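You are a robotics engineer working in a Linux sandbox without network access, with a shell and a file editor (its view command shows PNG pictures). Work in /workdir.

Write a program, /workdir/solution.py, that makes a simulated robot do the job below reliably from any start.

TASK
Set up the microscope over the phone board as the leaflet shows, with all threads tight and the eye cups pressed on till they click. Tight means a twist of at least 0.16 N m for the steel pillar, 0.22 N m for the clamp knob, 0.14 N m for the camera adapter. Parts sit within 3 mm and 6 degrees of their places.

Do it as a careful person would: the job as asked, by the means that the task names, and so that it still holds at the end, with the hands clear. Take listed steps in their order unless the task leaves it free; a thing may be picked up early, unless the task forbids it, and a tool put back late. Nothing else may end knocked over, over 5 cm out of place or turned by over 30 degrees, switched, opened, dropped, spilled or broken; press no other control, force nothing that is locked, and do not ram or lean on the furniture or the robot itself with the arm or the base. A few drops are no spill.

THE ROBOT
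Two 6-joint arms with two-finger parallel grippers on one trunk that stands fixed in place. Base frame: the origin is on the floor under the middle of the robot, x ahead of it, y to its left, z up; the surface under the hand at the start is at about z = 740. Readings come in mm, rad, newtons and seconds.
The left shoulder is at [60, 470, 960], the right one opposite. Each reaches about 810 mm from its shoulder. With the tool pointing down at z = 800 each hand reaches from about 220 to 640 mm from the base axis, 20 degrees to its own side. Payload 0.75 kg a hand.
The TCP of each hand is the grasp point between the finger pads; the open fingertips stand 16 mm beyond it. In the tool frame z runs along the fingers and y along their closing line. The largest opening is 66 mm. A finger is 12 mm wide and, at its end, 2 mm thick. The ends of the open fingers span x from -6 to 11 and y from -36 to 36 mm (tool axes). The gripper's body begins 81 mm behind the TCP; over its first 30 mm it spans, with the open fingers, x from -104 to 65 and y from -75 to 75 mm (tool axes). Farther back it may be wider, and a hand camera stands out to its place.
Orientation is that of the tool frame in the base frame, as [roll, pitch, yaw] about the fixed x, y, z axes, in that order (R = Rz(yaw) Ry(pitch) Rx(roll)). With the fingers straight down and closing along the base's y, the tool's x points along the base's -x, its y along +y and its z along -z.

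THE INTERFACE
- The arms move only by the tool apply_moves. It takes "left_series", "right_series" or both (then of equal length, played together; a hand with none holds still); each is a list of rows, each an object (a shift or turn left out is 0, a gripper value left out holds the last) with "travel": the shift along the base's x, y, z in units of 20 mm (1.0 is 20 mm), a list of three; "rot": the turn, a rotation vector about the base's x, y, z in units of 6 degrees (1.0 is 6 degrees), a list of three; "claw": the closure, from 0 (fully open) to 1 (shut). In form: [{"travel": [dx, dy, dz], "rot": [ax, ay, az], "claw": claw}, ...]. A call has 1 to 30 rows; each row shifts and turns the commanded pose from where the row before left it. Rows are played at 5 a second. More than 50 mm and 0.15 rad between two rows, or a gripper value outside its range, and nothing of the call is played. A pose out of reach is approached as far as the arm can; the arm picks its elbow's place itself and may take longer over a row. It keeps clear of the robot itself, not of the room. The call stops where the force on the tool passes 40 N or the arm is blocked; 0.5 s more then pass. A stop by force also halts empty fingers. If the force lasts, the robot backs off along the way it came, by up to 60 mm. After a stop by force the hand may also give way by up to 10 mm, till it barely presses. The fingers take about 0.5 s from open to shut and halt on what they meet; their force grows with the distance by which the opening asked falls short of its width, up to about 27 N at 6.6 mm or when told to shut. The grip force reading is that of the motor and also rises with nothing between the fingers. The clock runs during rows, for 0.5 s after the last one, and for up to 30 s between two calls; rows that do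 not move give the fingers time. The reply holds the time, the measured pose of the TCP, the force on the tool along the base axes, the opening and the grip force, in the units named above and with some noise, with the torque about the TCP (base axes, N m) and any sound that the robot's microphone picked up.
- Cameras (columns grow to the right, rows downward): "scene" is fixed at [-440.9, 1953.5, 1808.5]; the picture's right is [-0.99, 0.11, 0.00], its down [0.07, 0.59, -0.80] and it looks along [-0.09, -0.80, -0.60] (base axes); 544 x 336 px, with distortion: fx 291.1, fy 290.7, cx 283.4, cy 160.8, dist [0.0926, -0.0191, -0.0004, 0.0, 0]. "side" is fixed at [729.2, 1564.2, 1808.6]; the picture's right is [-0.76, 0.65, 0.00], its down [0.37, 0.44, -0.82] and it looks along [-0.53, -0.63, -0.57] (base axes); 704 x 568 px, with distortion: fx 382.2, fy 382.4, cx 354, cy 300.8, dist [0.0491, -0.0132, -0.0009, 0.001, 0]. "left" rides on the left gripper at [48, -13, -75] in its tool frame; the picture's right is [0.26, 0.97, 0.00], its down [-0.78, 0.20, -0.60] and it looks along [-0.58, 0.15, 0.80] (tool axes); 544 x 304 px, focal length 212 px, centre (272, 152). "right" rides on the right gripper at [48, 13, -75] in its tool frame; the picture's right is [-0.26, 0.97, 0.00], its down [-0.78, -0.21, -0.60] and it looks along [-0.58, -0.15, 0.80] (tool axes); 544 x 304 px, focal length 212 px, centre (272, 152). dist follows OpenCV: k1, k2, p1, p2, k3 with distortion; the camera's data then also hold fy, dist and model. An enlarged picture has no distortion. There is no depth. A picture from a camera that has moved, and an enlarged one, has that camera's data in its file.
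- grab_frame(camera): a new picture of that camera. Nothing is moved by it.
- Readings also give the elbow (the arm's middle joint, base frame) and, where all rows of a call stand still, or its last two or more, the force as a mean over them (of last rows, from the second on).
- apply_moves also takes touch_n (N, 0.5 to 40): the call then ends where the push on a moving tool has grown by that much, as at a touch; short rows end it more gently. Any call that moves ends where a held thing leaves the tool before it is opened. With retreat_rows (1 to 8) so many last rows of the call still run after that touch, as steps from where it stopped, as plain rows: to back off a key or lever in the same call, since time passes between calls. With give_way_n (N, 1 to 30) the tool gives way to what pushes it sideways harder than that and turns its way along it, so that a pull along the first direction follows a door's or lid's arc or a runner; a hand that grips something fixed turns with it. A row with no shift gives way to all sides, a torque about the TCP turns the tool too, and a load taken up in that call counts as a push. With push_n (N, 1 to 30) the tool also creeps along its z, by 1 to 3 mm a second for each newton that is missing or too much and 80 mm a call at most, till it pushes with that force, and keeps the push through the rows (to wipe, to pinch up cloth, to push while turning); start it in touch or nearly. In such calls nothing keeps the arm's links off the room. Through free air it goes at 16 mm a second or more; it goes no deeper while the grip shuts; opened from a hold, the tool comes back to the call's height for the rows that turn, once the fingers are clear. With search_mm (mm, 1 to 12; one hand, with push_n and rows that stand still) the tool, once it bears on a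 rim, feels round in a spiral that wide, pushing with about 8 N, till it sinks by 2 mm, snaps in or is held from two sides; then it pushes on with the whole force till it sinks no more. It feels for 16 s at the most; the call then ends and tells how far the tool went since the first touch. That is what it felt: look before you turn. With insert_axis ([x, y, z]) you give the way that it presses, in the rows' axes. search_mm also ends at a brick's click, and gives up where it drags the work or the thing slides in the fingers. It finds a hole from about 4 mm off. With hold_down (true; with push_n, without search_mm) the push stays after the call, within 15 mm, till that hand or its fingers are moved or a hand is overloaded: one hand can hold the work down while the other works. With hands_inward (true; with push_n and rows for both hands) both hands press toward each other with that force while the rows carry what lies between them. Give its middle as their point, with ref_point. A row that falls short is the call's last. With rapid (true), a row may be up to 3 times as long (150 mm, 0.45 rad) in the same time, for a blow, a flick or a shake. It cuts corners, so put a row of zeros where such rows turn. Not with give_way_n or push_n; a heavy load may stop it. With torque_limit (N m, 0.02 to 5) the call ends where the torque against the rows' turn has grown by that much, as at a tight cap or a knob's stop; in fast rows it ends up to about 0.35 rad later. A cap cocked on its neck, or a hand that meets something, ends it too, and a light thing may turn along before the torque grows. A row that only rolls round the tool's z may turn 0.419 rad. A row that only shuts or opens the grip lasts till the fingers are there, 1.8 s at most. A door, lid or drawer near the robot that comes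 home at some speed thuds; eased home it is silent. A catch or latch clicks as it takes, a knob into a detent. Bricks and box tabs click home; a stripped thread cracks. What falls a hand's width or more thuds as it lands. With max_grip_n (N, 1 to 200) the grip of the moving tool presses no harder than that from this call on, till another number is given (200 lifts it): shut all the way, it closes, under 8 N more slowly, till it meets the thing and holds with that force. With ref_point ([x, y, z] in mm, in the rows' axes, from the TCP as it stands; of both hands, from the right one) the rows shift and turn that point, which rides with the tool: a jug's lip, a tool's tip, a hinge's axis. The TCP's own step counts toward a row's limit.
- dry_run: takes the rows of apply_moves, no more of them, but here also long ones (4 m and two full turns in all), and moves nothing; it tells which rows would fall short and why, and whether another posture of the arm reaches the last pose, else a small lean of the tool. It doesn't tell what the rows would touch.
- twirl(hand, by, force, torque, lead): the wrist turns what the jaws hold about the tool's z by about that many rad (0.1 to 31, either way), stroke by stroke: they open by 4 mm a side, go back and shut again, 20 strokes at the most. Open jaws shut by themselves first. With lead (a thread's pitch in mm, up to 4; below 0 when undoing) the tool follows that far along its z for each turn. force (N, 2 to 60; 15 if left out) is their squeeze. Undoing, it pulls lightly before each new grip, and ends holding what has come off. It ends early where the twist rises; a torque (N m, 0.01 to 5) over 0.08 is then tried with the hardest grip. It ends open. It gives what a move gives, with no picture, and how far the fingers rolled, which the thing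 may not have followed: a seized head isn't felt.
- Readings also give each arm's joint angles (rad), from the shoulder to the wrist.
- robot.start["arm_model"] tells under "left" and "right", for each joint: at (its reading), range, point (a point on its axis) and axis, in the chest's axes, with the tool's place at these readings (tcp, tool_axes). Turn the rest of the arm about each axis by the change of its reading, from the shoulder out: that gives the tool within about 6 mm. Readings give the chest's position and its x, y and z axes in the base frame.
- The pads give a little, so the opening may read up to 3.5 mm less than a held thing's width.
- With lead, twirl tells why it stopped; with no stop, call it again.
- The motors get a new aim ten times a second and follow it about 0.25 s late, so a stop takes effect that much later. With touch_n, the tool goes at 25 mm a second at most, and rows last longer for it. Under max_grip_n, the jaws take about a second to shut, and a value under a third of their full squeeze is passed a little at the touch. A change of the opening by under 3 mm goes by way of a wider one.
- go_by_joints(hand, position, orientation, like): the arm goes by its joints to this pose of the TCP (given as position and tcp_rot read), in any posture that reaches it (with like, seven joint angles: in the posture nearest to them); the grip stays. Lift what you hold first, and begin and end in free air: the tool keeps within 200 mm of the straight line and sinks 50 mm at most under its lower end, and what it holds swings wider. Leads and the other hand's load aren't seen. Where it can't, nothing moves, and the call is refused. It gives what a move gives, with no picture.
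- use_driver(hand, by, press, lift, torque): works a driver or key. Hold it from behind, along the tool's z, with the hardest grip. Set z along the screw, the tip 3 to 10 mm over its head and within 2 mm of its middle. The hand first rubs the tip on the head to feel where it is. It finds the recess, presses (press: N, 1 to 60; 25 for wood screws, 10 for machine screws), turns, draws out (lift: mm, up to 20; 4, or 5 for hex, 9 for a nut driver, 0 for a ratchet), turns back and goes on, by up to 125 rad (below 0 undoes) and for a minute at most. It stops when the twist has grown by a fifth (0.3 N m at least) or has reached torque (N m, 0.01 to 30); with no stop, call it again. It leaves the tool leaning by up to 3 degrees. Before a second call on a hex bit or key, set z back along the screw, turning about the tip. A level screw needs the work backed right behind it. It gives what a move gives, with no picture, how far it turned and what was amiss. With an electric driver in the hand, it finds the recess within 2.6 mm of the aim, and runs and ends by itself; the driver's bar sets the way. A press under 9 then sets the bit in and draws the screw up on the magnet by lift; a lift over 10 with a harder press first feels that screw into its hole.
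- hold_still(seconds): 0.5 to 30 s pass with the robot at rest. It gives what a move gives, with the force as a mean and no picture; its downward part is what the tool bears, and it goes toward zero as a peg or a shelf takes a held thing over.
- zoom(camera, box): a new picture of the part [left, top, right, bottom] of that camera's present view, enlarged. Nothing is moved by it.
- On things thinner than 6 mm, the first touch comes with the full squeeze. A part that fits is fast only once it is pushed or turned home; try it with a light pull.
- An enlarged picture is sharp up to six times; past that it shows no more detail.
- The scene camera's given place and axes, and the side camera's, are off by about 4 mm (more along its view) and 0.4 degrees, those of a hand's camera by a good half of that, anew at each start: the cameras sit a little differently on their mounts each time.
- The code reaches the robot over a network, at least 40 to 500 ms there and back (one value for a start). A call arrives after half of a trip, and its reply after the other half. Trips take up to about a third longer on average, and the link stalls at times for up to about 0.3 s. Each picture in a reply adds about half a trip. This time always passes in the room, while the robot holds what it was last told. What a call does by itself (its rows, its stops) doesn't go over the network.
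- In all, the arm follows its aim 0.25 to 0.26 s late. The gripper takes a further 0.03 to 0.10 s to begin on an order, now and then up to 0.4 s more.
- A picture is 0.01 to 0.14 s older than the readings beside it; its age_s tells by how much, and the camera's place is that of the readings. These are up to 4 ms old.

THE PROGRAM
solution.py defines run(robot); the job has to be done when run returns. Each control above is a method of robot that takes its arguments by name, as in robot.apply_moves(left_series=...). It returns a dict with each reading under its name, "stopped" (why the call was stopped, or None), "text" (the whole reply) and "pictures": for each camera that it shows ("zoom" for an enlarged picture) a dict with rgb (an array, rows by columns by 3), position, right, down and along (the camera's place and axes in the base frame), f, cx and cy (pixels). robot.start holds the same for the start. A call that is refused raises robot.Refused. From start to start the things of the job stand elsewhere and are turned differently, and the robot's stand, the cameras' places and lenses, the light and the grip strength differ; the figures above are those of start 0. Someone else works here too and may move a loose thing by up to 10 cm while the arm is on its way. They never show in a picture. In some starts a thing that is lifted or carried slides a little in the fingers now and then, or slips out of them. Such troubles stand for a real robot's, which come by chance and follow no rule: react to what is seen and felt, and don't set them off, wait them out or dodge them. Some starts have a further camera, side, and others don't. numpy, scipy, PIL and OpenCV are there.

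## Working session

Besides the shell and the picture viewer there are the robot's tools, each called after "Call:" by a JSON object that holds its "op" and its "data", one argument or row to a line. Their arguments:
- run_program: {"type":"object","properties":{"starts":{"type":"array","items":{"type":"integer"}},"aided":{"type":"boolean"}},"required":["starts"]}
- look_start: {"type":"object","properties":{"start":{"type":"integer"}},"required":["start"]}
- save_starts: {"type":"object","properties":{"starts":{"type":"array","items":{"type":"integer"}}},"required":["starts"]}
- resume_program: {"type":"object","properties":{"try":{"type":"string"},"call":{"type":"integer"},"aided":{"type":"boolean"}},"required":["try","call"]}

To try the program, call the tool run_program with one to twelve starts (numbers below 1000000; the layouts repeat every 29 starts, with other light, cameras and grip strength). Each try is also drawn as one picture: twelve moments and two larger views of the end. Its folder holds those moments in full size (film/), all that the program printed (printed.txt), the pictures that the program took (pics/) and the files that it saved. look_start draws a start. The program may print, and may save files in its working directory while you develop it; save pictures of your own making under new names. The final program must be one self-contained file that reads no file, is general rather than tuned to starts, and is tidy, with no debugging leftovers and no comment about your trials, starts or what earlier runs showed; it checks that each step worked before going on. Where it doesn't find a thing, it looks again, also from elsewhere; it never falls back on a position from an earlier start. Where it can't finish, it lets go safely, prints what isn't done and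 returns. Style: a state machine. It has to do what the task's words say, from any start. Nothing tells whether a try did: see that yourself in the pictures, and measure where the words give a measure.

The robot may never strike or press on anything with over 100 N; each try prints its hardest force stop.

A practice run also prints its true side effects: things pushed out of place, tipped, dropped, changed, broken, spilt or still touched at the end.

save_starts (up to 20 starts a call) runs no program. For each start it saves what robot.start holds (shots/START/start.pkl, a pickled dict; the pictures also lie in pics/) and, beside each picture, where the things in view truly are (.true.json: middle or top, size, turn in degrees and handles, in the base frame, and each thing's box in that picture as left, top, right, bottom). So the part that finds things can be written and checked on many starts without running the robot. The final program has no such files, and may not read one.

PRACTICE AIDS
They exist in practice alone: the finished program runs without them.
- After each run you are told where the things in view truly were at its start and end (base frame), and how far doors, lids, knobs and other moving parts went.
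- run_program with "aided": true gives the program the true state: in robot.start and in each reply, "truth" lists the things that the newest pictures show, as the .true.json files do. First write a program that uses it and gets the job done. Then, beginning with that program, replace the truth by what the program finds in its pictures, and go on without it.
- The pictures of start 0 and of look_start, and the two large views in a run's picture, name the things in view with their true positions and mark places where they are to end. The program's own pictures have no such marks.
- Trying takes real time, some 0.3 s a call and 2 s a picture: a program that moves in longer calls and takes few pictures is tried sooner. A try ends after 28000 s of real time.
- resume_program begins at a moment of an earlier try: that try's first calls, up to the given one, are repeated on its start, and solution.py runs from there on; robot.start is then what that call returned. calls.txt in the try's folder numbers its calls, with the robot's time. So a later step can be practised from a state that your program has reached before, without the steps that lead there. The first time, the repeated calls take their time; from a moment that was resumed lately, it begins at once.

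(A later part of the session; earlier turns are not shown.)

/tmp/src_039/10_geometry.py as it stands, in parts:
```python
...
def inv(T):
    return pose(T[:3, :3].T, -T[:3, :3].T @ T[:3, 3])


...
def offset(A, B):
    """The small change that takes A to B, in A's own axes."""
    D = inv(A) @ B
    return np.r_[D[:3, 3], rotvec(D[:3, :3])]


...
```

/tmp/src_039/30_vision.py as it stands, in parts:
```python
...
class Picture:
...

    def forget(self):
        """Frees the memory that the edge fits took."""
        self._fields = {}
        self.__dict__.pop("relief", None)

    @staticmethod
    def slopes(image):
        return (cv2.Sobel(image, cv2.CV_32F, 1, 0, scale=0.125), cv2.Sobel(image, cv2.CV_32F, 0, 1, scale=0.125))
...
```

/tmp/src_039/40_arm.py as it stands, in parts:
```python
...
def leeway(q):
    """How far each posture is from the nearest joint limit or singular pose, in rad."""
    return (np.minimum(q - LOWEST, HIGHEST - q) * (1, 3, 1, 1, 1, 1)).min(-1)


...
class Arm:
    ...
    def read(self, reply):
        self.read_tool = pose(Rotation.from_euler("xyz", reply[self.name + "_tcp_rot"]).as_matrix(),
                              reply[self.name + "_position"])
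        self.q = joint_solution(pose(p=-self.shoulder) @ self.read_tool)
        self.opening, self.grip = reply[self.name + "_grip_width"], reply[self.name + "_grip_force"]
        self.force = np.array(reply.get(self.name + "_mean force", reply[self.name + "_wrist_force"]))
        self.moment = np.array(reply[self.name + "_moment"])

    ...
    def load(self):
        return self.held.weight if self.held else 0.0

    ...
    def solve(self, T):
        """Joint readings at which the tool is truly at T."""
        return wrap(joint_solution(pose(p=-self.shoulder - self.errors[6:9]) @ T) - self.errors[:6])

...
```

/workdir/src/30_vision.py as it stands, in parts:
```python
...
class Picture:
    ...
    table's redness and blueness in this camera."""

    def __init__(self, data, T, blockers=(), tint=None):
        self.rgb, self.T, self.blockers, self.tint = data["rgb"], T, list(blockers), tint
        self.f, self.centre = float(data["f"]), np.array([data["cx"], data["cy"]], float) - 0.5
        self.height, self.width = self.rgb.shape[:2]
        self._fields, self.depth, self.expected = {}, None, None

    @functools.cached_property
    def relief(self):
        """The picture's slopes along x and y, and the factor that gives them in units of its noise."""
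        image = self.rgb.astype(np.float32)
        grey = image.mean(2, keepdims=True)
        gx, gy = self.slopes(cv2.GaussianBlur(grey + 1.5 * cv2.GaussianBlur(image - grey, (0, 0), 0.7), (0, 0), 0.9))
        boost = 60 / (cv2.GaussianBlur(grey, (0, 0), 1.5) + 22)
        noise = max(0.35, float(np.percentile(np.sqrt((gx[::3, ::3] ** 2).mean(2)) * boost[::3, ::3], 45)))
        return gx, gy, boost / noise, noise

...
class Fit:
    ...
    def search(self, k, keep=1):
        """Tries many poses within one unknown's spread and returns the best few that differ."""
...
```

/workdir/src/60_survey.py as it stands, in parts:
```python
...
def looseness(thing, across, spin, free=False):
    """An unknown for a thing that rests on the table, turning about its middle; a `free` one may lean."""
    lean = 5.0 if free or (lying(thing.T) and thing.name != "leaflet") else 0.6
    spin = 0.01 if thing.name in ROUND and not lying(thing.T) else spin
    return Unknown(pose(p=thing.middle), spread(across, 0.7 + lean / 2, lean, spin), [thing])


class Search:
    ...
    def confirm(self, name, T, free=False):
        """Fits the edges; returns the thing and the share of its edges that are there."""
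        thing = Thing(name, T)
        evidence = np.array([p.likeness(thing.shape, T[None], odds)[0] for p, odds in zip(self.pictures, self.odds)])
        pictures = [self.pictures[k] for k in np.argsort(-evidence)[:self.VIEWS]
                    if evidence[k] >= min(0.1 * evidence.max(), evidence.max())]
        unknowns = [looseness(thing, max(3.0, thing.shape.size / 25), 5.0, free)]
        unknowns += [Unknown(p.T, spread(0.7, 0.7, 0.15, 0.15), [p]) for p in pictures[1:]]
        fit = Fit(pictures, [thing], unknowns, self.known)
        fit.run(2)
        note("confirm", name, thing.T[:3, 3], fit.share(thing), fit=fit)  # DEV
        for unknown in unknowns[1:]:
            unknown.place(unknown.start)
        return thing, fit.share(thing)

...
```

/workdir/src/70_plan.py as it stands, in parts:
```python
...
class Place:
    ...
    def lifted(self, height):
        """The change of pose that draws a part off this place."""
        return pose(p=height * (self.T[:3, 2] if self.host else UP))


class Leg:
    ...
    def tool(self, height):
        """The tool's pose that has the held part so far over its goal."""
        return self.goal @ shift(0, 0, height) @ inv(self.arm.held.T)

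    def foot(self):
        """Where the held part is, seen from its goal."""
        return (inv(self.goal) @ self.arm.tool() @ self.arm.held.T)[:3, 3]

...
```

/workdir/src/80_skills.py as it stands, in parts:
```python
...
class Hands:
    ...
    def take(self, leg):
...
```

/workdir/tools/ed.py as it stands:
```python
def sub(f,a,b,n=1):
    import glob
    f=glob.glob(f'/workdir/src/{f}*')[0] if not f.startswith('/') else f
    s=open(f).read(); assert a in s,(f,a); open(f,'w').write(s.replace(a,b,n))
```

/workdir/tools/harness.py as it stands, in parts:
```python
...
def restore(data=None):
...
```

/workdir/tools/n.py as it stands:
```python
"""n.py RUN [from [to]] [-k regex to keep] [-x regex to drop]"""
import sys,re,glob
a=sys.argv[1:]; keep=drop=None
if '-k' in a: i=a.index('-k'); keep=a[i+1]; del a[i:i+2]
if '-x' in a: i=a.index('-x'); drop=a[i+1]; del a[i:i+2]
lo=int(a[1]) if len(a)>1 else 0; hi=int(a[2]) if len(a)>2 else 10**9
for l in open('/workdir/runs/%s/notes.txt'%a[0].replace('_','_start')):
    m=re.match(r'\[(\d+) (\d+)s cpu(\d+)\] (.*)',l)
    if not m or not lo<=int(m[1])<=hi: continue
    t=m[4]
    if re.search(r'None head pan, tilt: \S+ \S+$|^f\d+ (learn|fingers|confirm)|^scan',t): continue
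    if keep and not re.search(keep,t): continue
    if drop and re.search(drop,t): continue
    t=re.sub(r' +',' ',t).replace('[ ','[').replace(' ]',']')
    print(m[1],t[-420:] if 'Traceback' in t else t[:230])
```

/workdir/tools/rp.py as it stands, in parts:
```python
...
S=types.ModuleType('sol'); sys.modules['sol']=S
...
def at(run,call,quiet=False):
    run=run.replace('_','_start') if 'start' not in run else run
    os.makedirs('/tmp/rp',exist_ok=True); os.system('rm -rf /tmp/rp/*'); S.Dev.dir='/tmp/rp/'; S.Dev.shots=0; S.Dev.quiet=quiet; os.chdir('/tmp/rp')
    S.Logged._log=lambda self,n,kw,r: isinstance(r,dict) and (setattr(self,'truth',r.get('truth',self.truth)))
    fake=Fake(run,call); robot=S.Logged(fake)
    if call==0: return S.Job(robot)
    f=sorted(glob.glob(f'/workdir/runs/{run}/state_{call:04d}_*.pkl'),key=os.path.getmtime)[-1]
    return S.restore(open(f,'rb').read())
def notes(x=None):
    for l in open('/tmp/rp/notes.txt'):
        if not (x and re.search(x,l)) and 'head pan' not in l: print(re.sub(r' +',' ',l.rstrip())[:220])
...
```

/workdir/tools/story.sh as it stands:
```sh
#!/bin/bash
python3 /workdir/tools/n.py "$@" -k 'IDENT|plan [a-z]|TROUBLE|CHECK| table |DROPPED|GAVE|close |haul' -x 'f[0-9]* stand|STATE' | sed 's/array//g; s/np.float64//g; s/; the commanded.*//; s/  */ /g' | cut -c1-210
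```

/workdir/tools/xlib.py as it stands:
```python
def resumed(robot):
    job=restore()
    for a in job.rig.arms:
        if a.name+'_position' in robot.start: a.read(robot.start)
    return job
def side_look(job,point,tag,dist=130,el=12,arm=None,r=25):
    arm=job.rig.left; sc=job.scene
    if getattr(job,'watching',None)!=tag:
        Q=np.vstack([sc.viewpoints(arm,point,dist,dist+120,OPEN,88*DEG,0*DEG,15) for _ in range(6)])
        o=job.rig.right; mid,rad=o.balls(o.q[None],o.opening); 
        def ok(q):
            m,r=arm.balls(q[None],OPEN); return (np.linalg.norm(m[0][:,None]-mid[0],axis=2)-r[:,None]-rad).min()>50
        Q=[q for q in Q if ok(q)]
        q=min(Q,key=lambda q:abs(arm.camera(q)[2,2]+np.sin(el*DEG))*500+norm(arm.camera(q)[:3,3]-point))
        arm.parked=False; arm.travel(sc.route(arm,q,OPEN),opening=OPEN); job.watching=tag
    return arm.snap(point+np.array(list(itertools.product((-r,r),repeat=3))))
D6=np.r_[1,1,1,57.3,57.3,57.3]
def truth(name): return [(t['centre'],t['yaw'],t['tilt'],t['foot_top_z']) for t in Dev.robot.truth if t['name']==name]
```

```bash
cd /workdir; cat > /tmp/e.py <<'E'
from ed import sub
sub('30','''    @functools.cached_property
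    def tones(self):''','''    def forget(self):
        """Frees the memory that the edges take."""
        self._fields = {}
        vars(self).pop("relief", None)

    @functools.cached_property
    def tones(self):''')
sub('60','''        unknowns = [looseness(thing, max(3.0, thing.shape.size / 25), 5.0, free)]
''','''        for picture in set(self.pictures) - set(pictures):
            picture.forget()
        unknowns = [looseness(thing, max(3.0, thing.shape.size / 25), 5.0, free)]
''')
E
tools/py /tmp/e.py; grep -n "odds" src/*.py | grep -v "^src/30_vision.py:\(9\|10\)" | cut -c1-190; bash tools/story.sh 045_13 640 800 2>&1 | cut -c1-210 | tail -50
```

```text
src/30_vision.py:111:        odds = self.odds if odds is None else odds
src/30_vision.py:117:        u, v = (np.clip((self.f * x[:, k] / depth + self.centre[k] + 0.5) / 2 + 1, 0, odds.shape[2 - k] - 1).astype(int)
src/30_vision.py:120:        return (odds[patches[:, 6].astype(int), v, u] * area * shown).sum(1) * 200 ** 2
src/60_survey.py:87:        views, bare = self.votes([picture.odds for picture in pictures])
src/60_survey.py:91:        self.odds = []
src/60_survey.py:95:            self.odds.append(picture.odds * np.pad((ground[..., :2] > self.low).all(-1) & (ground[..., 0] < 1100), 1))
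src/60_survey.py:99:    def votes(self, odds):
src/60_survey.py:102:        for picture, planes in zip(self.pictures, odds):
src/60_survey.py:121:        views, bare = self.votes(self.odds)
src/60_survey.py:136:        for picture, odds in zip(self.pictures, self.odds):
src/60_survey.py:140:            odds[:, 1:-1, 1:-1] *= ~covered
src/60_survey.py:144:        for picture, odds in zip(self.pictures, self.odds):
src/60_survey.py:149:                total[part] += picture.likeness(SHAPES[name], poses[part], odds)
src/60_survey.py:199:        evidence = np.array([p.likeness(thing.shape, T[None], odds)[0] for p, odds in zip(self.pictures, self.odds)])
644 close 27.40 28 27.10
655 close 27.70 28 26.60
665 close 27.70 28 26.90
674 CHECK steel pillar [0.54 -0.01 0.96 -0.19 0.13 0.] [([592.0, -67.0, 845.0], -165.0, 0, [758.0, 931.0])]
680 CHECK phone board [-0.89 -0.28 0.24 -0.47 -0.17 -1.04] [([502.0, -65.0, 768.0], -91.0, 0, [766.0, 771.0])]
680 plan red collar right tilt 45 hold 6 total 2.57 pick 1.74 put 0.42 stop 0 [594.92 -64.89 853.3]
684 f251 table red collar 0.96 [-0.22 0.16 0.04 0.02 -0.05 0.]
692 close 34.90 36 27.20
713 CHECK red collar [0.71 0.44 -0.03 0.04 -0.01 0.] [([593.0, -67.0, 866.0], 98.0, 0, [853.0, 878.0])]
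713 plan focus arm left tilt 0 hold 3 total 7.21 pick 0.06 put 0.07 stop 29 [399.53 106.29 740.]
718 f256 table focus arm 0.88 [0.73 1.98 1.47 0.15 0.06 0.23]
723 close 31.50 32 26.60
734 f259 table focus arm 0.88 [-0.19 0.27 -0.15 0.23 0.32 -0.14]
734 plan focus arm right tilt 42 hold 7 total 1.76 pick 0.17 put 1.23 stop 0 [595.28 -63.9 878.3]
739 f260 table focus arm 0.79 [-1.27 -1.51 -3.08 -0.13 0.23 -0.41]
745 close 31.90 32 27.30
795 TROUBLE put the right arm cannot go straight on
795 TROUBLE recover the right arm cannot go straight on
795 TROUBLE recover the right arm cannot go straight on
795 TROUBLE recover the right arm cannot go straight on
795 TROUBLE recover the right arm cannot go straight on
795 TROUBLE recover the right arm cannot go straight on
795 TROUBLE recover the right arm cannot go straight on
795 TROUBLE recover the right arm cannot go straight on
795 TROUBLE give_up the right arm cannot go straight on
```

```bash
cd /workdir; cat src/40_arm.py src/50_scene.py
```

```text
# --------------------------------------------------------------------------
# One arm: kinematics, the errors of its readings, and joint-level moves
# --------------------------------------------------------------------------

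UPPER_ARM, FOREARM, HAND = np.array([59.55, 0, 300.0]), 300.0, 199.74
LOWEST = np.array([-3.0, -1.7, 0.48, -2.95, 0.14, -2.98])
HIGHEST = np.array([3.0, 1.235, 2.75, 2.95, 1.95, 2.98])
FRICTION, LOAD_FRICTION = np.array([4.9, 4.9, 6.9, 3.3, 1.8, 4.2]) / 1000, np.array([0, 0.41, 0, 0, 0, 0])
SOFTNESS = np.array([20.0, 3.3, 3.3, 18.0, 15.0, 60.0]) / 1000
STRENGTH, EASY, HARD = 0.043, 0.965, 0.985
JOINT_AXES = (2, 1, 1, 2, 1, 2)
LINKS = np.array([EYE, EYE, pose(p=UPPER_ARM), shift(0, 0, FOREARM), EYE, EYE, shift(0, 0, HAND)])
LEVERS = np.array([600.0, 600.0, 450.0, 150.0, 220.0, 90.0])
CAMERA, FRAME = np.array([47.7, -12.6, -75.0]), np.array([544.0, 304.0])


class Trouble(Exception):
    """A step did not go as planned; it may be tried again."""


class Blocked(Trouble):
    """A move was stopped on its way."""


def link_frames(q):
    """Frames of the six joints and of the tool, seen from the shoulder (q may hold many postures)."""
    steps = np.tile(LINKS, q.shape[:-1] + (1, 1, 1))
    cos, sin = np.cos(q), np.sin(q)
    for k, axis in enumerate(JOINT_AXES):
        i, j = (axis + 1) % 3, (axis + 2) % 3
        steps[..., k, i, i] = steps[..., k, j, j] = cos[..., k]
        steps[..., k, j, i], steps[..., k, i, j] = sin[..., k], -sin[..., k]
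    return list(itertools.accumulate((steps[..., k, :, :] for k in range(7)), np.matmul))


def jacobian(q):
    frames = link_frames(q)
    axes = np.array([T[:3, k] for T, k in zip(frames, JOINT_AXES)])
    levers = frames[6][:3, 3] - np.array([T[:3, 3] for T in frames[:6]])
    return np.vstack([np.cross(axes, levers).T, axes.T])


def joint_solution(T):
    """Joints for one or many tool poses seen from the shoulder, with the wrist bent forward."""
    wrist = T[..., :3, 3] - HAND * T[..., :3, 2]
    x, y, z = wrist[..., 0], wrist[..., 1], wrist[..., 2]
    upper, lean = norm(UPPER_ARM), np.arctan2(UPPER_ARM[0], UPPER_ARM[2])
    elbow = np.arccos(np.clip((x * x + y * y + z * z - upper ** 2 - FOREARM ** 2) / (2 * upper * FOREARM), -1, 1))
    q = np.zeros(T.shape[:-2] + (6,))
    q[..., 0], q[..., 2] = np.arctan2(y, x), elbow + lean
    q[..., 1] = (np.arctan2(np.hypot(x, y), z) - lean
                 - np.arctan2(FOREARM * np.sin(elbow), upper + FOREARM * np.cos(elbow)))
    M = np.swapaxes(link_frames(q)[2][..., :3, :3], -1, -2) @ T[..., :3, :3]
    q[..., 3] = np.arctan2(M[..., 1, 2], M[..., 0, 2])
    q[..., 4] = np.arccos(np.clip(M[..., 2, 2], -1, 1))
    q[..., 5] = np.arctan2(M[..., 2, 1], -M[..., 2, 0])
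    return q


def leeway(q):
    """How far each posture is from the nearest joint limit or singular pose, in rad."""
    return (np.minimum(q - LOWEST, HIGHEST - q) * (1, 3, 1, 1, 1, 1)).min(-1)


def sag(q):
    """How far the arm's own weight turns each joint beyond its aim."""
    frames = link_frames(q)
    upper, fore = np.sin(q[..., 1] + 0.196), np.sin(q[..., 1] + q[..., 2])
    hand = (frames[6][..., :3, 2] * frames[0][..., :3, 0]).sum(-1)
    elbow, none = 0.0098 * fore + 0.0012 * hand, 0 * hand
    return np.stack([none, 0.017 * upper + elbow, elbow, none, 0.002 * hand, none], -1)


def strain(q, weight):
    """The share of its strength that the shoulder needs to raise the arm with this load in the hand."""
    reach = np.linalg.norm(link_frames(q)[6][..., :2, 3], axis=-1)
    return (sag(q)[..., 1] + SOFTNESS[1] * weight * reach / 1000) / STRENGTH


class Arm:
    def __init__(self, rig, name, side):
        self.rig, self.name = rig, name
        self.shoulder = np.array([60.0, 470.0 * side, 960.0])
        self.signs = np.array([-side, 1, 1, -side, 1, -side])
        self.errors = np.zeros(15)
        self.read(rig.robot.start)
        first = rig.robot.start["pictures"][name]
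        self.given_mount = pose((inv(self.read_tool) @ camera_pose(first))[:3, :3], CAMERA * (1, side, 1))
        self.given_shift = (camera_pose(first) - self.read_tool @ self.given_mount)[:3, 3]
        self.tint = Picture(first, camera_pose(first), finger_bodies(inv(self.mount()), self.opening)).table_tint()
        self.aim = self.goal = self.q
        self.trim = np.zeros(6)
        self.claw, self.held, self.parked = OPEN, None, False
        self.home = self.solve(shift(300, 430 * side, 1080) @ turn_y(np.pi))

    def read(self, reply):
        self.read_tool = pose(Rotation.from_euler("xyz", reply[self.name + "_tcp_rot"]).as_matrix(),
                              reply[self.name + "_position"])
        self.q = joint_solution(pose(p=-self.shoulder) @ self.read_tool)
        self.opening, self.grip = reply[self.name + "_grip_width"], reply[self.name + "_grip_force"]
        self.force = np.array(reply.get(self.name + "_mean force", reply[self.name + "_wrist_force"]))
        self.moment = np.array(reply[self.name + "_moment"])

    @property
    def load(self):
        return self.held.weight if self.held else 0.0

    def tool(self, q=None, errors=None):
        """The tool's true pose at these joint readings."""
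        errors = self.errors if errors is None else errors
        return pose(p=self.shoulder + errors[6:9]) @ link_frames((self.q if q is None else q) + errors[:6])[6]

    def mount(self, errors=None):
        return self.given_mount @ nudge((self.errors if errors is None else errors)[9:])

    def solve(self, T):
        """Joint readings at which the tool is truly at T."""
        return wrap(joint_solution(pose(p=-self.shoulder - self.errors[6:9]) @ T) - self.errors[:6])

    def balls(self, postures, opening, load=None):
        """For each posture, balls (x, y, z, radius) that fill the hand, its load and the forearm."""
        frames = link_frames(postures + self.errors[:6])
        finger = FINGER_BALLS + (0, opening / 2, 0, 0)
        hand = [finger, finger * (1, -1, 1, 1), PALM_BALLS, np.r_[apply(self.given_mount, (0, 0, -10)), 21]]
        hand = np.vstack(hand + ([] if load is None else [load]))
        groups = [(frames[6], hand), (frames[2], FOREARM_BALLS)]
        middles = [b[:, :3] @ np.swapaxes(T[:, :3, :3], 1, 2) + T[:, None, :3, 3] for T, b in groups]
        radii = np.r_[hand[:, 3], FOREARM_BALLS[:, 3]]
        return np.concatenate(middles, 1) + self.shoulder + self.errors[6:9], radii

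    def camera(self, q=None):
        return self.tool(q) @ self.mount()

    def line(self, A, B, step=8.0):
        """Joints along the straight way from A to B, or None where there is no such way."""
        change = offset(A, B)
        count = int(max(norm(change[:3]) / step, norm(change[3:]) / 0.05)) + 2
        path = self.solve(np.array([between(A, B, t) for t in np.linspace(0, 1, count)]))
        return path if leeway(path).min() > -0.06 and abs(np.diff(path, axis=0)).max() < 0.5 else None

    @staticmethod
    def timed(path, speed):
        """One posture for each row along the path, easing in and out (speed in mm/s)."""
        dense = np.vstack([path[0]] + [np.linspace(a, b, int(abs(b - a).max() / 0.04) + 2)[1:]
                                       for a, b in zip(path, path[1:])])
        tools = link_frames(dense)[6]
        turns = Rotation.from_matrix(tools[1:, :3, :3] @ np.swapaxes(tools[:-1, :3, :3], 1, 2)).magnitude()
        rows = np.max([np.linalg.norm(np.diff(tools[:, :3, 3], axis=0), axis=1) / min(speed / 5, 38),
                       turns / min(speed / 500, 0.115), abs(np.diff(dense, axis=0)).max(1) / 0.2], axis=0) + 1e-9
        marks = np.r_[0, np.cumsum(rows)]
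        count = int(marks[-1] + 1) + (2 if marks[-1] > 1.5 else 0)
        pace = np.minimum(np.minimum(np.arange(count) + 1, count - np.arange(count)) * 0.34, 1)
        times = np.cumsum(pace) / pace.sum() * marks[-1]
        return list(np.array([np.interp(times, marks, column) for column in dense.T]).T)

    def give(self, q, force, at):
        """How far a force (N, base axes) at a point of the tool frame turns each joint."""
        lever = link_frames(q)[6][:3, :3] @ at
        return SOFTNESS * (jacobian(q).T @ np.r_[force, np.cross(lever, force)]) / 1000

    def follow(self, postures, opening=None, push=None):
        """Plays one posture a row. Each joint is aimed off by its sag and, while it has to move, by its
        friction; `push` is a force that the held part is to press with."""
        self.claw = self.claw if opening is None else opening
        load = -self.load * UP, apply(self.held.T, self.held.thing.shape.middle) if self.held else np.zeros(3)
        rest, aims = self.q, [self.aim]
        for q in postures:
            way, bend = np.sign(q - rest) * (abs(q - rest) * LEVERS > 0.4), sag(q) + self.give(q, *load)
            rest, friction, pressing = np.where(way, q, rest), FRICTION + LOAD_FRICTION * abs(bend), 0
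            if push is not None:
                pressing = self.give(q, push, self.held.T[:3, 3])
                way = np.where(abs(pressing) > friction / 4, np.sign(pressing), way)
            aims.append(rest - bend + friction * way + pressing + self.trim)
        rows = self.rows(link_frames(np.array(aims))[6])
        for first in range(0, len(rows), 30):
            reply = self.rig.call("apply_moves", **{self.name + "_series": rows[first:first + 30]})
            if reply["stopped"] or any("reach" in key for key in reply):
                self.goal, self.aim = self.q, self.q - sag(self.q) - self.give(self.q, *load)
                raise Blocked(f"the {self.name} arm was stopped: {reply['stopped']}")
        self.goal, self.aim = postures[-1], aims[-1]
        log_move(self, way, load, push, len(rows))  # DEV

    def rows(self, tools):
        """The rows that lead through these commanded poses."""
        rows, claw = [], float(np.clip(1 - self.claw / OPEN, 0, 1))
        for before, after in zip(tools, tools[1:]):
            travel, turn = (after - before)[:3, 3] / 20, rotvec(after[:3, :3] @ before[:3, :3].T) / (6 * DEG)
            parts = int(max(norm(travel) / 2.4, norm(turn) / 1.38)) + 1
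            rows += parts * [{"travel": (travel / parts).tolist(), "rot": (turn / parts).tolist(), "claw": claw}]
        return rows

    def fingers(self, *openings):
        """Works the fingers while the arm stays where it is."""
        for opening in openings:
            self.follow([self.q], opening)

    def travel(self, corners, opening=None):
        postures, self.trim = [], np.zeros(6)
        for a, b in zip([self.goal] + corners, corners):
            heavy = b[1] < a[1] and strain(np.linspace(a, b, 9), self.load).max() > 0.92
            postures += self.timed((a, b), 60 if heavy else 190)
        self.follow(postures, opening)

    def slide(self, T, speed, push=None):
        path = self.line(self.tool(self.goal), T)
        if path is None:
            raise Trouble(f"the {self.name} arm cannot go straight on")
        self.follow(self.timed(path, speed), push=push)

    def miss(self):
        """How far the fingers are off their goal."""
        change = offset(self.tool(self.goal), self.tool())
        return norm(change[:3]) + 40 * norm(change[3:])

    def reach(self, T, limit, speed=60.0):
        """Goes straight to a tool pose in free air, and aims at it again till the miss is under the
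        limit, which grows with each try."""
        self.slide(T, speed)
        if self.miss() > 10:
            raise Blocked(f"something is in the {self.name} hand's way")
        for k in range(7):
            if self.miss() < limit * (1 + k / 4):
                break
            self.correct(0.25)
            self.follow([self.goal])

    def correct(self, share):
        self.trim = np.clip(self.trim + share * (self.goal - self.q), -0.008, 0.008)

    def sync(self):
        """Rows are relative, so the robot's command drifts off the aim; its own joint move brings it back."""
        T = pose(p=self.shoulder) @ link_frames(self.aim)[6]
        with contextlib.suppress(Trouble):
            self.rig.call("go_by_joints", hand=self.name, position=T[:3, 3].tolist(),
                          orientation=Rotation.from_matrix(T[:3, :3]).as_euler("xyz").tolist(),
                          like=np.insert(self.aim * self.signs, 2, 0).tolist())
        log_move(self, None, None, None, 0)  # DEV

    def snap(self, points=None, box=None):
        """A picture of this hand's camera, enlarged round the given points or to a box of pixels."""
        if points is not None:
            local = apply(inv(self.camera()), points)
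            pixels = self.rig.lens * local[:, :2] / np.maximum(local[:, 2:], 10) + FRAME / 2
            low, high = np.clip(pixels.min(0), 0, FRAME), np.clip(pixels.max(0), 0, FRAME)
            half = FRAME / 2 * np.clip(((high - low) / FRAME).max(), 0.2, 1)
            middle = np.clip((low + high) / 2, half, FRAME - half)
            box = np.r_[middle - half, middle + half].tolist()
        if box is None:
            data = self.rig.call("grab_frame", camera=self.name)["pictures"][self.name]
        else:
            data = self.rig.call("zoom", camera=self.name, box=box)["pictures"]["zoom"]
        q = joint_solution(pose(p=-self.shoulder - self.given_shift) @ camera_pose(data) @ inv(self.given_mount))
        picture = Picture(data, self.camera(q), finger_bodies(inv(self.mount()), self.opening), self.tint)
        picture.q, picture.tool = q, self.tool(q)
        return picture


def camera_pose(data):
    u, _, v = np.linalg.svd(np.array([data["right"], data["down"], data["along"]], float).T)
    return pose(u @ v, data["position"])


class Rig:
    """The robot with its two arms and its latest readings."""

    def __init__(self, robot):
        self.robot, self.lens, self.clicks = robot, robot.start["pictures"]["right"]["f"], 0
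        self.right, self.left = Arm(self, "right", -1), Arm(self, "left", 1)
        self.arms = [self.right, self.left]

    def blank(self, T, blockers, rows=304):
        """A picture without content, for telling what a hand's camera would show."""
        return Picture({"rgb": np.zeros((rows, 544, 3), np.uint8), "f": self.lens, "cx": 272, "cy": 152}, T, blockers)

    def call(self, tool, **arguments):
        try:
            reply = getattr(self.robot, tool)(**arguments)
        except self.robot.Refused as reason:
            raise Trouble(f"{tool} was refused: {reason}") from None
        for arm in self.arms:
            if arm.name + "_position" in reply:
                arm.read(reply)
        self.clicks += "snap" in reply["text"] or "click" in reply["text"]
        return reply


# --------------------------------------------------------------------------
# The scene: what stands where, and ways through it
# --------------------------------------------------------------------------

class Thing(Body):
    """A part of the kit or another known thing. Once mounted, it has the pose `seat` on its `host`."""

    def __init__(self, name, T):
        super().__init__(SHAPES[name], T)
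        self.name, self.weight, self.host, self.seat = name, WEIGHTS.get(name, 0.3), None, None
        self.turned, self.twists = 0.0, []

    def bottom(self):
        return apply(self.T, self.shape.skin[:, :3])[:, 2].min()

    def chain(self):
        return [self] + (self.host.chain() if self.host else [])


def block(low, high, T=EYE):
    """A space that the arms keep out of."""
    return Body(Shape(1e4).box(low, high, GREY).done(), T)


class Scene:
    FAR = 50.0

    def __init__(self):
        self.base, self.things, self.blocks = None, [], []
        self.trunk = block((-300, -570, 0), (188, 570, 840))
        for y in (470, -470):
            self.trunk.shape.lathe([(116, 840, 945, GREY)], shift(60, y, 0))
        self.random = np.random.default_rng(1)

    def named(self, name):
        return [thing for thing in self.things if thing.name == name]

    def mount(self, thing, host, seat):
        thing.host, thing.seat = host, seat
        for each in sorted(self.things, key=lambda t: len(t.chain())):
            if each.host:
                each.T = each.host.T @ each.seat

    def stand(self):
        """The base and all that is mounted on it, hosts first."""
        return sorted((t for t in self.things if t.chain()[-1] is self.base), key=lambda t: len(t.chain()))

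    def follow(self, thing, change):
        """Lets a part of the stand take as much of a small change as its seat allows."""
        slides = thing.name in ("base", "stage mat", "phone board", "brass washer")
        step = nudge(change * (slides, slides, 0, 0, 0, thing.name not in ROUND))
        thing.T = thing.T @ step
        self.mount(thing, thing.host, thing.host and thing.seat @ step)

    def slide(self, change, point, share):
        """Moves the base over the table by a share of what a change of pose does at a point."""
        moved = pose(p=point + share * (apply(change, point) - point) * (1, 1, 0))
        moved = moved @ turn_z(share * heading(change)) @ pose(p=-point)
        self.base.T = moved @ self.base.T
        self.mount(self.base, None, None)

    def obstacles(self, *without):
        return [self.trunk] + self.blocks + [t for t in self.things if not any(t is w for w in without)]

    def gaps(self, middles, radii, bodies):
        """The least distance of each row of balls to the table and to each of the bodies."""
        radii = np.broadcast_to(radii, middles.shape[:-1])
        gaps = [(middles[..., 2] - radii).min(-1) - TABLE]
        low, high = middles.min((0, 1)) - radii.max() - self.FAR, middles.max((0, 1)) + radii.max() + self.FAR
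        for body in bodies:
            if norm(body.middle - np.clip(body.middle, low, high)) < body.shape.size:
                near = ((middles - body.middle) ** 2).sum(-1) < (body.shape.size + radii + self.FAR) ** 2
                gap = np.full(radii.shape, self.FAR)
                gap[near] = body.shape.distance(apply(inv(body.T), middles[near])) - radii[near]
                gaps.append(gap.min(-1))
        return np.minimum(gaps, self.FAR)

    def clearance(self, arm, postures, opening):
        """For each posture, the free space round the arm and what it holds."""
        middles, radii = arm.balls(postures, opening, arm.held and arm.held.balls())
        return self.gaps(middles, radii, self.obstacles(arm.held and arm.held.thing)).min(0)

    def room(self, arm, postures, opening):
        """Like clearance, but the end of the shoulder's strength counts as an obstacle too."""
        spare = np.maximum(600 * (1 - strain(postures, arm.load)), 1)
        return np.minimum(self.clearance(arm, postures, opening), spare)

    def route(self, arm, target, opening=None, margin=22.0):
        """Corners of a free way in joint space from where the arm is to the target."""
        start, opening = arm.goal, max(arm.opening, opening or 0)
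        ends = np.array([start, target])
        tight = self.room(arm, ends, opening) - 1.5
        if tight[1] < -8:
            raise Trouble(f"there is no room for the {arm.name} arm where it is to go")

        def length(a, b):
            return np.linalg.norm((a - b) * LEVERS, axis=-1)

        def free(a, b):
            way = np.linspace(a, b, int(length(a, b) / 12) + 2)
            away = length(way[:, None], ends)
            need = np.maximum(tight + growth * away, np.minimum(tight + 0.2 * away, -4)).min(1).clip(max=margin)
            return all((self.room(arm, way[part], opening) > need[part]).all()
                       for part in (slice(2, None, 6), slice(None)) if len(way[part]))

        def near(q, reach):
            steps = self.random.normal(size=(14, 6)) * (0.4, 0.4, 0.5, 0.5, 0.5, 0.5) + (0, -0.7, 0, 0, 0, 0)
            exits = arm.solve(np.array([arm.tool(q) @ shift(0, 0, -250 * reach), shift(0, 0, 250 * reach) @ arm.tool(q)]))
            options = np.vstack([exits[abs(exits - q).max(1) < 1], q + reach * steps])
            return [v for v in np.clip(options, LOWEST + 0.1, HIGHEST - 0.1) if free(q, v)]

        for growth in (0.12, 0.05, 0.01):
            if free(start, target):
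                return [target]
            firsts, lasts, tried = [start], [target], {(0, 0)}
            for reach in (0.15, 0.3, 0.5, 0.8, 0.4, 1.1):
                firsts, lasts = firsts + near(start, reach), lasts + near(target, reach)
                pairs = sorted(set(itertools.product(range(len(firsts)), range(len(lasts)))) - tried,
                               key=lambda p: (length(start, firsts[p[0]]) + length(firsts[p[0]], lasts[p[1]])
                                              + length(lasts[p[1]], target)))
                for i, j in pairs[::max(1, len(pairs) // 40)]:
                    tried.add((i, j))
                    if free(firsts[i], lasts[j]):
                        return [firsts[i]] * (i > 0) + [lasts[j]] * (j > 0) + [target]
        raise Trouble(f"there is no free way for the {arm.name} arm")

    def go(self, arm, target, opening=None):
        """Takes the arm to a posture, once the other one is out of the way."""
        for other in arm.rig.arms:
            if other is not arm:
                self.park(other)
        arm.parked = False
        arm.travel(self.route(arm, target, opening), opening)
        arm.sync()

    def park(self, arm):
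        if not arm.parked:
            arm.travel(self.route(arm, arm.home))
            arm.sync()
            arm.parked = True

    def viewpoints(self, arm, point, near, far, opening, slant=50 * DEG, above=8 * DEG, margin=22.0):
        """Free postures from which the hand's camera has the point a little above its picture's middle."""
        count, draw = 4000, self.random.uniform
        angles = np.c_[draw(-np.pi, np.pi, count), np.pi - slant * np.sqrt(draw(0, 1, count)), draw(-np.pi, np.pi, count)]
        cameras = np.tile(EYE, (count, 1, 1))
        cameras[:, :3, :3] = Rotation.from_euler("ZYZ", angles).as_matrix()
        cameras[:, :3, 3] = point - cameras[:, :3, 2] * draw(near, far, (count, 1))
        postures = arm.solve(cameras @ turn_x(-above) @ inv(arm.mount()))
        postures = postures[(leeway(postures) > 0.2) & (abs(postures[:, 3]) < 1.9) & (postures[:, 4] < 1.7)][:400]
        return postures[self.room(arm, postures, opening) > margin] if len(postures) else postures
```

```bash
cd /workdir; python3 tools/n.py 045_13 745 796 -x 'STATE' | cut -c1-230 | head -70
```

```text
745 close 31.90 32 27.30
746 lifted lag [-0.08 -8.29 1.46 -9.95 -6.49 5.62] [1.2 1.5 -5.8]
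747 f261 hand focus arm 1 0 0.80 [0.78 0.1 0.1 0.11 -1.26 -0.05] open 31.90
747 sights [0. 0. 0. 0. 0. 9.86 0. 13.71 0.]
750 f262 stand base 0.82 0.79 of 61 arm [0.04 -0.75 0.44 -0.26 -0. 0.01] play [0.18 -0.34 0.02 -0.03 0. 0.15] swivel []
750 f263 stand base 0.82 0.78 of 61 arm [0.02 -0.7 0.43 -0.25 -0. 0.] play [0.01 -0.01 0.02 -0.03 0. 0.] swivel []
753 f264 hand focus arm 1 0 0.77 [1.09 0.14 0.23 0.15 -1.86 0.11] open 31.90
756 f265 hand focus arm 1 0 0.77 [0.66 -0.03 0.06 0.06 -1.17 -0.06] open 31.90
759 try 0 [0. 0.] [-0.49 -0.7 39.79]
760  feed 0.00 [1.35 0.63 39.71] [0.02 -0.38 0.32] [2. 2.6 0.9] 31.90
761  feed 3.50 [0.4 -0.82 39.7] [0.04 -0.17 -0.27] [-0.1 -0.8 5.2] 31.90
762  feed 7.00 [0.49 -0.86 39.62] [0.13 -0.17 -0.26] [-1.4 -1. 9.9] 31.90
765 f266 hand focus arm 1 0 0.78 [0.42 -0.01 0.08 0.07 -0.66 -0.09] open 31.90
768 try 1 [-0. 0.] [0.31 -0.42 39.41]
769  feed 0.00 [0.35 -0.73 39.41] [0.21 -0.34 -0.11] [1.5 2.3 -0.3] 31.90
770  feed 3.50 [0.38 -0.95 39.88] [0.15 -0.23 -0.13] [-3.2 -4. 2.6] 31.90
771  feed 7.00 [-0.16 -1.08 39.65] [0.23 -0.05 -0.12] [-0.2 -0.5 7.3] 31.90
774 f267 hand focus arm 1 0 0.80 [0.92 0.02 0.22 0.1 -1.62 -0.07] open 31.90
777 try 2 [0.06 -0.65] [0.01 -0.42 41.38]
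778  feed 0.00 [0.7 -0.68 39.54] [0.15 -0.13 -0.07] [5.6 5.7 2.2] 31.90
779  feed 3.50 [0.69 -0.88 39.71] [0.09 -0.12 -0.32] [-4.7 -6.5 3.1] 31.90
780  feed 7.00 [0.63 -1.13 39.5] [0.1 -0.17 -0.44] [2.7 3. 9.4] 31.90
783 f268 hand focus arm 1 0 0.79 [0.35 0.02 0.07 0. -0.64 0.06] open 31.90
786 try 3 [0.56 0.73] [-0.62 -0.34 38.99]
787  feed 0.00 [-1.32 -0.66 40.68] [-0.04 0.12 -0.12] [5.7 6.8 -2.1] 31.90
788  feed 3.50 [-2.88 -0.15 32.62] [-0.17 0.69 0.01] [2.2 1.5 -1.] 31.90
789  feed 3.50 [-0.99 0.25 28.49] [0.02 -0.3 0.24] [-0.6 1.3 14.] 31.90
790  feed 3.50 [-0.02 0.08 28.27] [0.14 -0.58 0.04] [-2.9 0.7 14.9] 31.90
791  feed 7.00 [0.6 0.05 27.72] [0.38 -0.55 -0.18] [-3.9 -0.9 15.7] 31.90
792  feed 10.50 [0.39 -0.03 27.57] [0.42 -0.59 -0.28] [-5.9 -5.9 16.9] 31.90
795 f269 hand focus arm 1 0 0.79 [1.94 -0.09 0.62 -0.13 -3.09 0.] open 31.80
795 TROUBLE put the right arm cannot go straight on
795 TROUBLE recover the right arm cannot go straight on
795 TROUBLE recover the right arm cannot go straight on
795 TROUBLE recover the right arm cannot go straight on
795 TROUBLE recover the right arm cannot go straight on
795 TROUBLE recover the right arm cannot go straight on
795 TROUBLE recover the right arm cannot go straight on
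795 TROUBLE recover the right arm cannot go straight on
795 TROUBLE give_up the right arm cannot go straight on
```

```bash
cd /workdir/tools; ls ../runs/045_start13/state_07[4-9]*; cat > t_c.py <<'E'
from rp import *
job=at('045_13',795); 
import glob
f=sorted(glob.glob('/workdir/runs/045_start13/state_0795_recover*'))[0]; job=S.restore(open(f,'rb').read())
leg=job.leg; a=leg.arm
print(a.q,a.goal,S.leeway(a.q),S.leeway(a.goal),leg.foot(),leg.target.over)
for h in (0,20,39,47,52,60,68): 
    q=a.solve(leg.tool(h)); print(h,q,S.leeway(q), S.leeway(a.solve(leg.target.lifted(h-leg.foot()[2])@a.tool())))
print(S.offset(leg.sighted,leg.goal)*S.D6 if hasattr(S,'D6') else 0)
print(S.offset(S.inv(leg.hold.T),a.held.T)*S.D6)
E
./py t_c.py; grep -h "joints allow" -m1 -r ../runs/045_start13/calls.txt; ./py - <<'E'
import pickle
st=pickle.load(open('/workdir/shots/13/start.pkl','rb'))
m=st['arm_model']['right']
print([j['range'] for j in (m['joints'] if 'joints' in m else m)] if not isinstance(m,dict) or 'joints' in m else m)
E
```

```text
../runs/045_start13/state_0747_hover.pkl
../runs/045_start13/state_0756_put.pkl
../runs/045_start13/state_0795_finish.pkl
../runs/045_start13/state_0795_give_up.pkl
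../runs/045_start13/state_0795_recover.pkl
[ 0.8   0.96  0.46 -0.49  1.34  0.79] [ 0.8   0.95  0.46 -0.49  1.33  0.78] -0.02204414041258934 -0.015075345135962814 [ 0.41 -0.87 49.16] 68.7
0 [ 0.79  0.98  0.56 -0.45  1.25  0.81] 0.07652521416609437 0.19945472367326733
20 [ 0.79  1.    0.45 -0.44  1.33  0.77] -0.025519866860620688 0.131656046206877
39 [ 0.79  1.09  0.2  -0.43  1.48  0.71] -0.2791117088510089 0.043050654135961874
47 [ 0.79  1.08  0.2  -0.43  1.49  0.71] -0.2791117088510089 -0.0065839877232609645
52 [ 0.79  1.07  0.2  -0.43  1.49  0.7 ] -0.2791117088510089 -0.04420333949016797
60 [ 0.79  1.06  0.2  -0.43  1.51  0.7 ] -0.2791117088510089 -0.12540078270146493
68 [ 0.79  1.05  0.2  -0.43  1.52  0.7 ] -0.2791117088510089 -0.2791117088510089
[-1.11 -0.2   0.    0.    0.    0.  ]
[  5.89   0.23   1.33   0.36 -10.51   0.2 ]
{'at': [0.90809, 0.29967, 0.0, 1.35333, 0.00052, 1.51215, 0.90303], 'range': [[-3.05433, 3.05433], [-1.81514, 1.22173], [0.0, 0.0], [0.03491, 3.10669], [-3.05433, 3.05433], [-1.8326, 2.19911], [-3.05433, 3.05433]], 'point': [[60.0, -470.0, -48.1], [60.0, -470.0, 0.0], [60.0, -470.0, 0.0], [149.5, -355.3, 269.0], [272.1, -198.2, 252.6], [333.4, -119.6, 244.4], [331.9, -121.5, 139.7]], 'axis': [[0.0, 0.0, 1.0], [-0.7884, 0.6152, 0.0], [0.0, 0.0, 0.0], [-0.7884, 0.6152, 0.0], [0.6131, 0.7857, -0.0822], [-0.7883, 0.6153, 0.0006], [-0.015, -0.0182, -0.9997]], 'slides': [False, False, False, False, False, False, False], 'tcp': [330.5, -123.2, 44.7], 'tool_axes': [[-0.9999, -0.0041, 0.0142], [-0.0044, 0.9998, -0.0181], [-0.0142, -0.0182, -0.9997]]}
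```

```bash
cd /workdir; cat > tools/inserts.py <<'E'
import glob,re,sys,collections
rows=collections.defaultdict(list)
for d in sorted(sum([glob.glob('/workdir/runs/'+p) for p in sys.argv[2:]],[])):
    try: L=open(d+'/notes.txt').read().split('\n')
    except: continue
    plan=None;tries=0;feeds=[];swing=0
    for l in L:
        m=re.search(r'\] plan (.*?) (left|right) tilt (\S+) hold (\d+) total \S+ pick \S+ put (\S+) stop (\d+)',l)
        if m: plan=m.groups(); tries=0; feeds=[]; swing=0; sights=''
        if 'sights' in l: sights=max(map(float,re.findall(r'[\d.]+',l.split('sights')[1])))
        if '] try ' in l: tries+=1
        m=re.search(r'feed (\S+) \[ *(\S+) +(\S+) +([^\] ]+)',l)
        if m: feeds.append((tries,float(m.group(1)),float(m.group(4))))
        if ('STATE release' in l or 'STATE screw' in l or 'STATE press' in l or 'TROUBLE put' in l) and tries and plan:
            rows[plan[0]].append((d.split('/')[-1],plan[1],plan[2],plan[3],plan[4],sights,tries,'T' if 'TROUBLE' in l else '',[f[1:] for f in feeds if f[0]==tries and f[1]>3.6][-2:])); tries=0
for k,v in rows.items():
    print(k,len(v),sorted(collections.Counter(r[6] for r in v).items()))
    if k.startswith(sys.argv[1]):
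        for r in v: print('   ',*r)
E
python3 tools/inserts.py focus '037_*' '038_*' '045_*' '04[0-3]_*'
```

```text
stage mat 26 [(1, 18), (2, 6), (3, 1), (4, 1)]
phone board 27 [(1, 11), (2, 9), (3, 4), (5, 1), (6, 2)]
spot lamp 71 [(1, 53), (2, 9), (3, 3), (4, 1), (9, 1), (10, 1), (12, 3)]
steel pillar 22 [(1, 15), (2, 5), (3, 1), (4, 1)]
red collar 22 [(1, 22)]
focus arm 22 [(1, 18), (2, 2), (4, 1), (7, 1)]
    037_start0 right 42 7 1.12 21.8 1  []
    037_start1 right 32 6 0.27 29.99 1  []
    037_start13 right 42 7 6.86 21.79 1  [(7.0, 26.12)]
    037_start3 right 42 7 0.63 21.13 1  []
    037_start4 right 42 7 0.67 21.87 1  []
    037_start5 right 42 7 0.59 21.85 2  []
    037_start6 right 32 6 0.39 29.37 1  []
    037_start7 right 42 7 0.69 23.39 1  []
    038_start10 right 32 6 0.41 32.48 1  []
    038_start11 right 32 6 0.41 30.53 1  []
    038_start12 right 42 7 1.00 22.1 1  []
    038_start14 right 22 5 0.26 36.13 7  [(10.5, 38.66), (7.0, 34.2)]
    038_start15 right 42 7 0.48 22.61 1  []
    038_start2 right 42 7 0.76 22.8 1  []
    038_start8 right 22 5 0.37 34.92 1  []
    043_start16 right 32 6 0.79 24.32 1  []
    045_start0 right 42 7 1.75 13.53 2  []
    045_start13 right 42 7 1.23 13.71 4 T [(7.0, 27.72), (10.5, 27.57)]
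    045_start17 right 42 7 13.17 12.93 1  []
    045_start2 right 42 7 7.02 15.9 1  []
    045_start7 right 42 7 0.95 17.41 1  []
    045_start8 right 22 5 0.42 30.8 1  [(7.0, 1.04)]
brass washer 20 [(1, 19), (2, 1)]
clamp knob 19 [(1, 19)]
microscope head 19 [(1, 19)]
camera adapter 19 [(1, 18), (2, 1)]
blue camera 19 [(1, 18), (2, 1)]
eyepiece 38 [(1, 38)]
eye cup 37 [(1, 34), (2, 3)]
```

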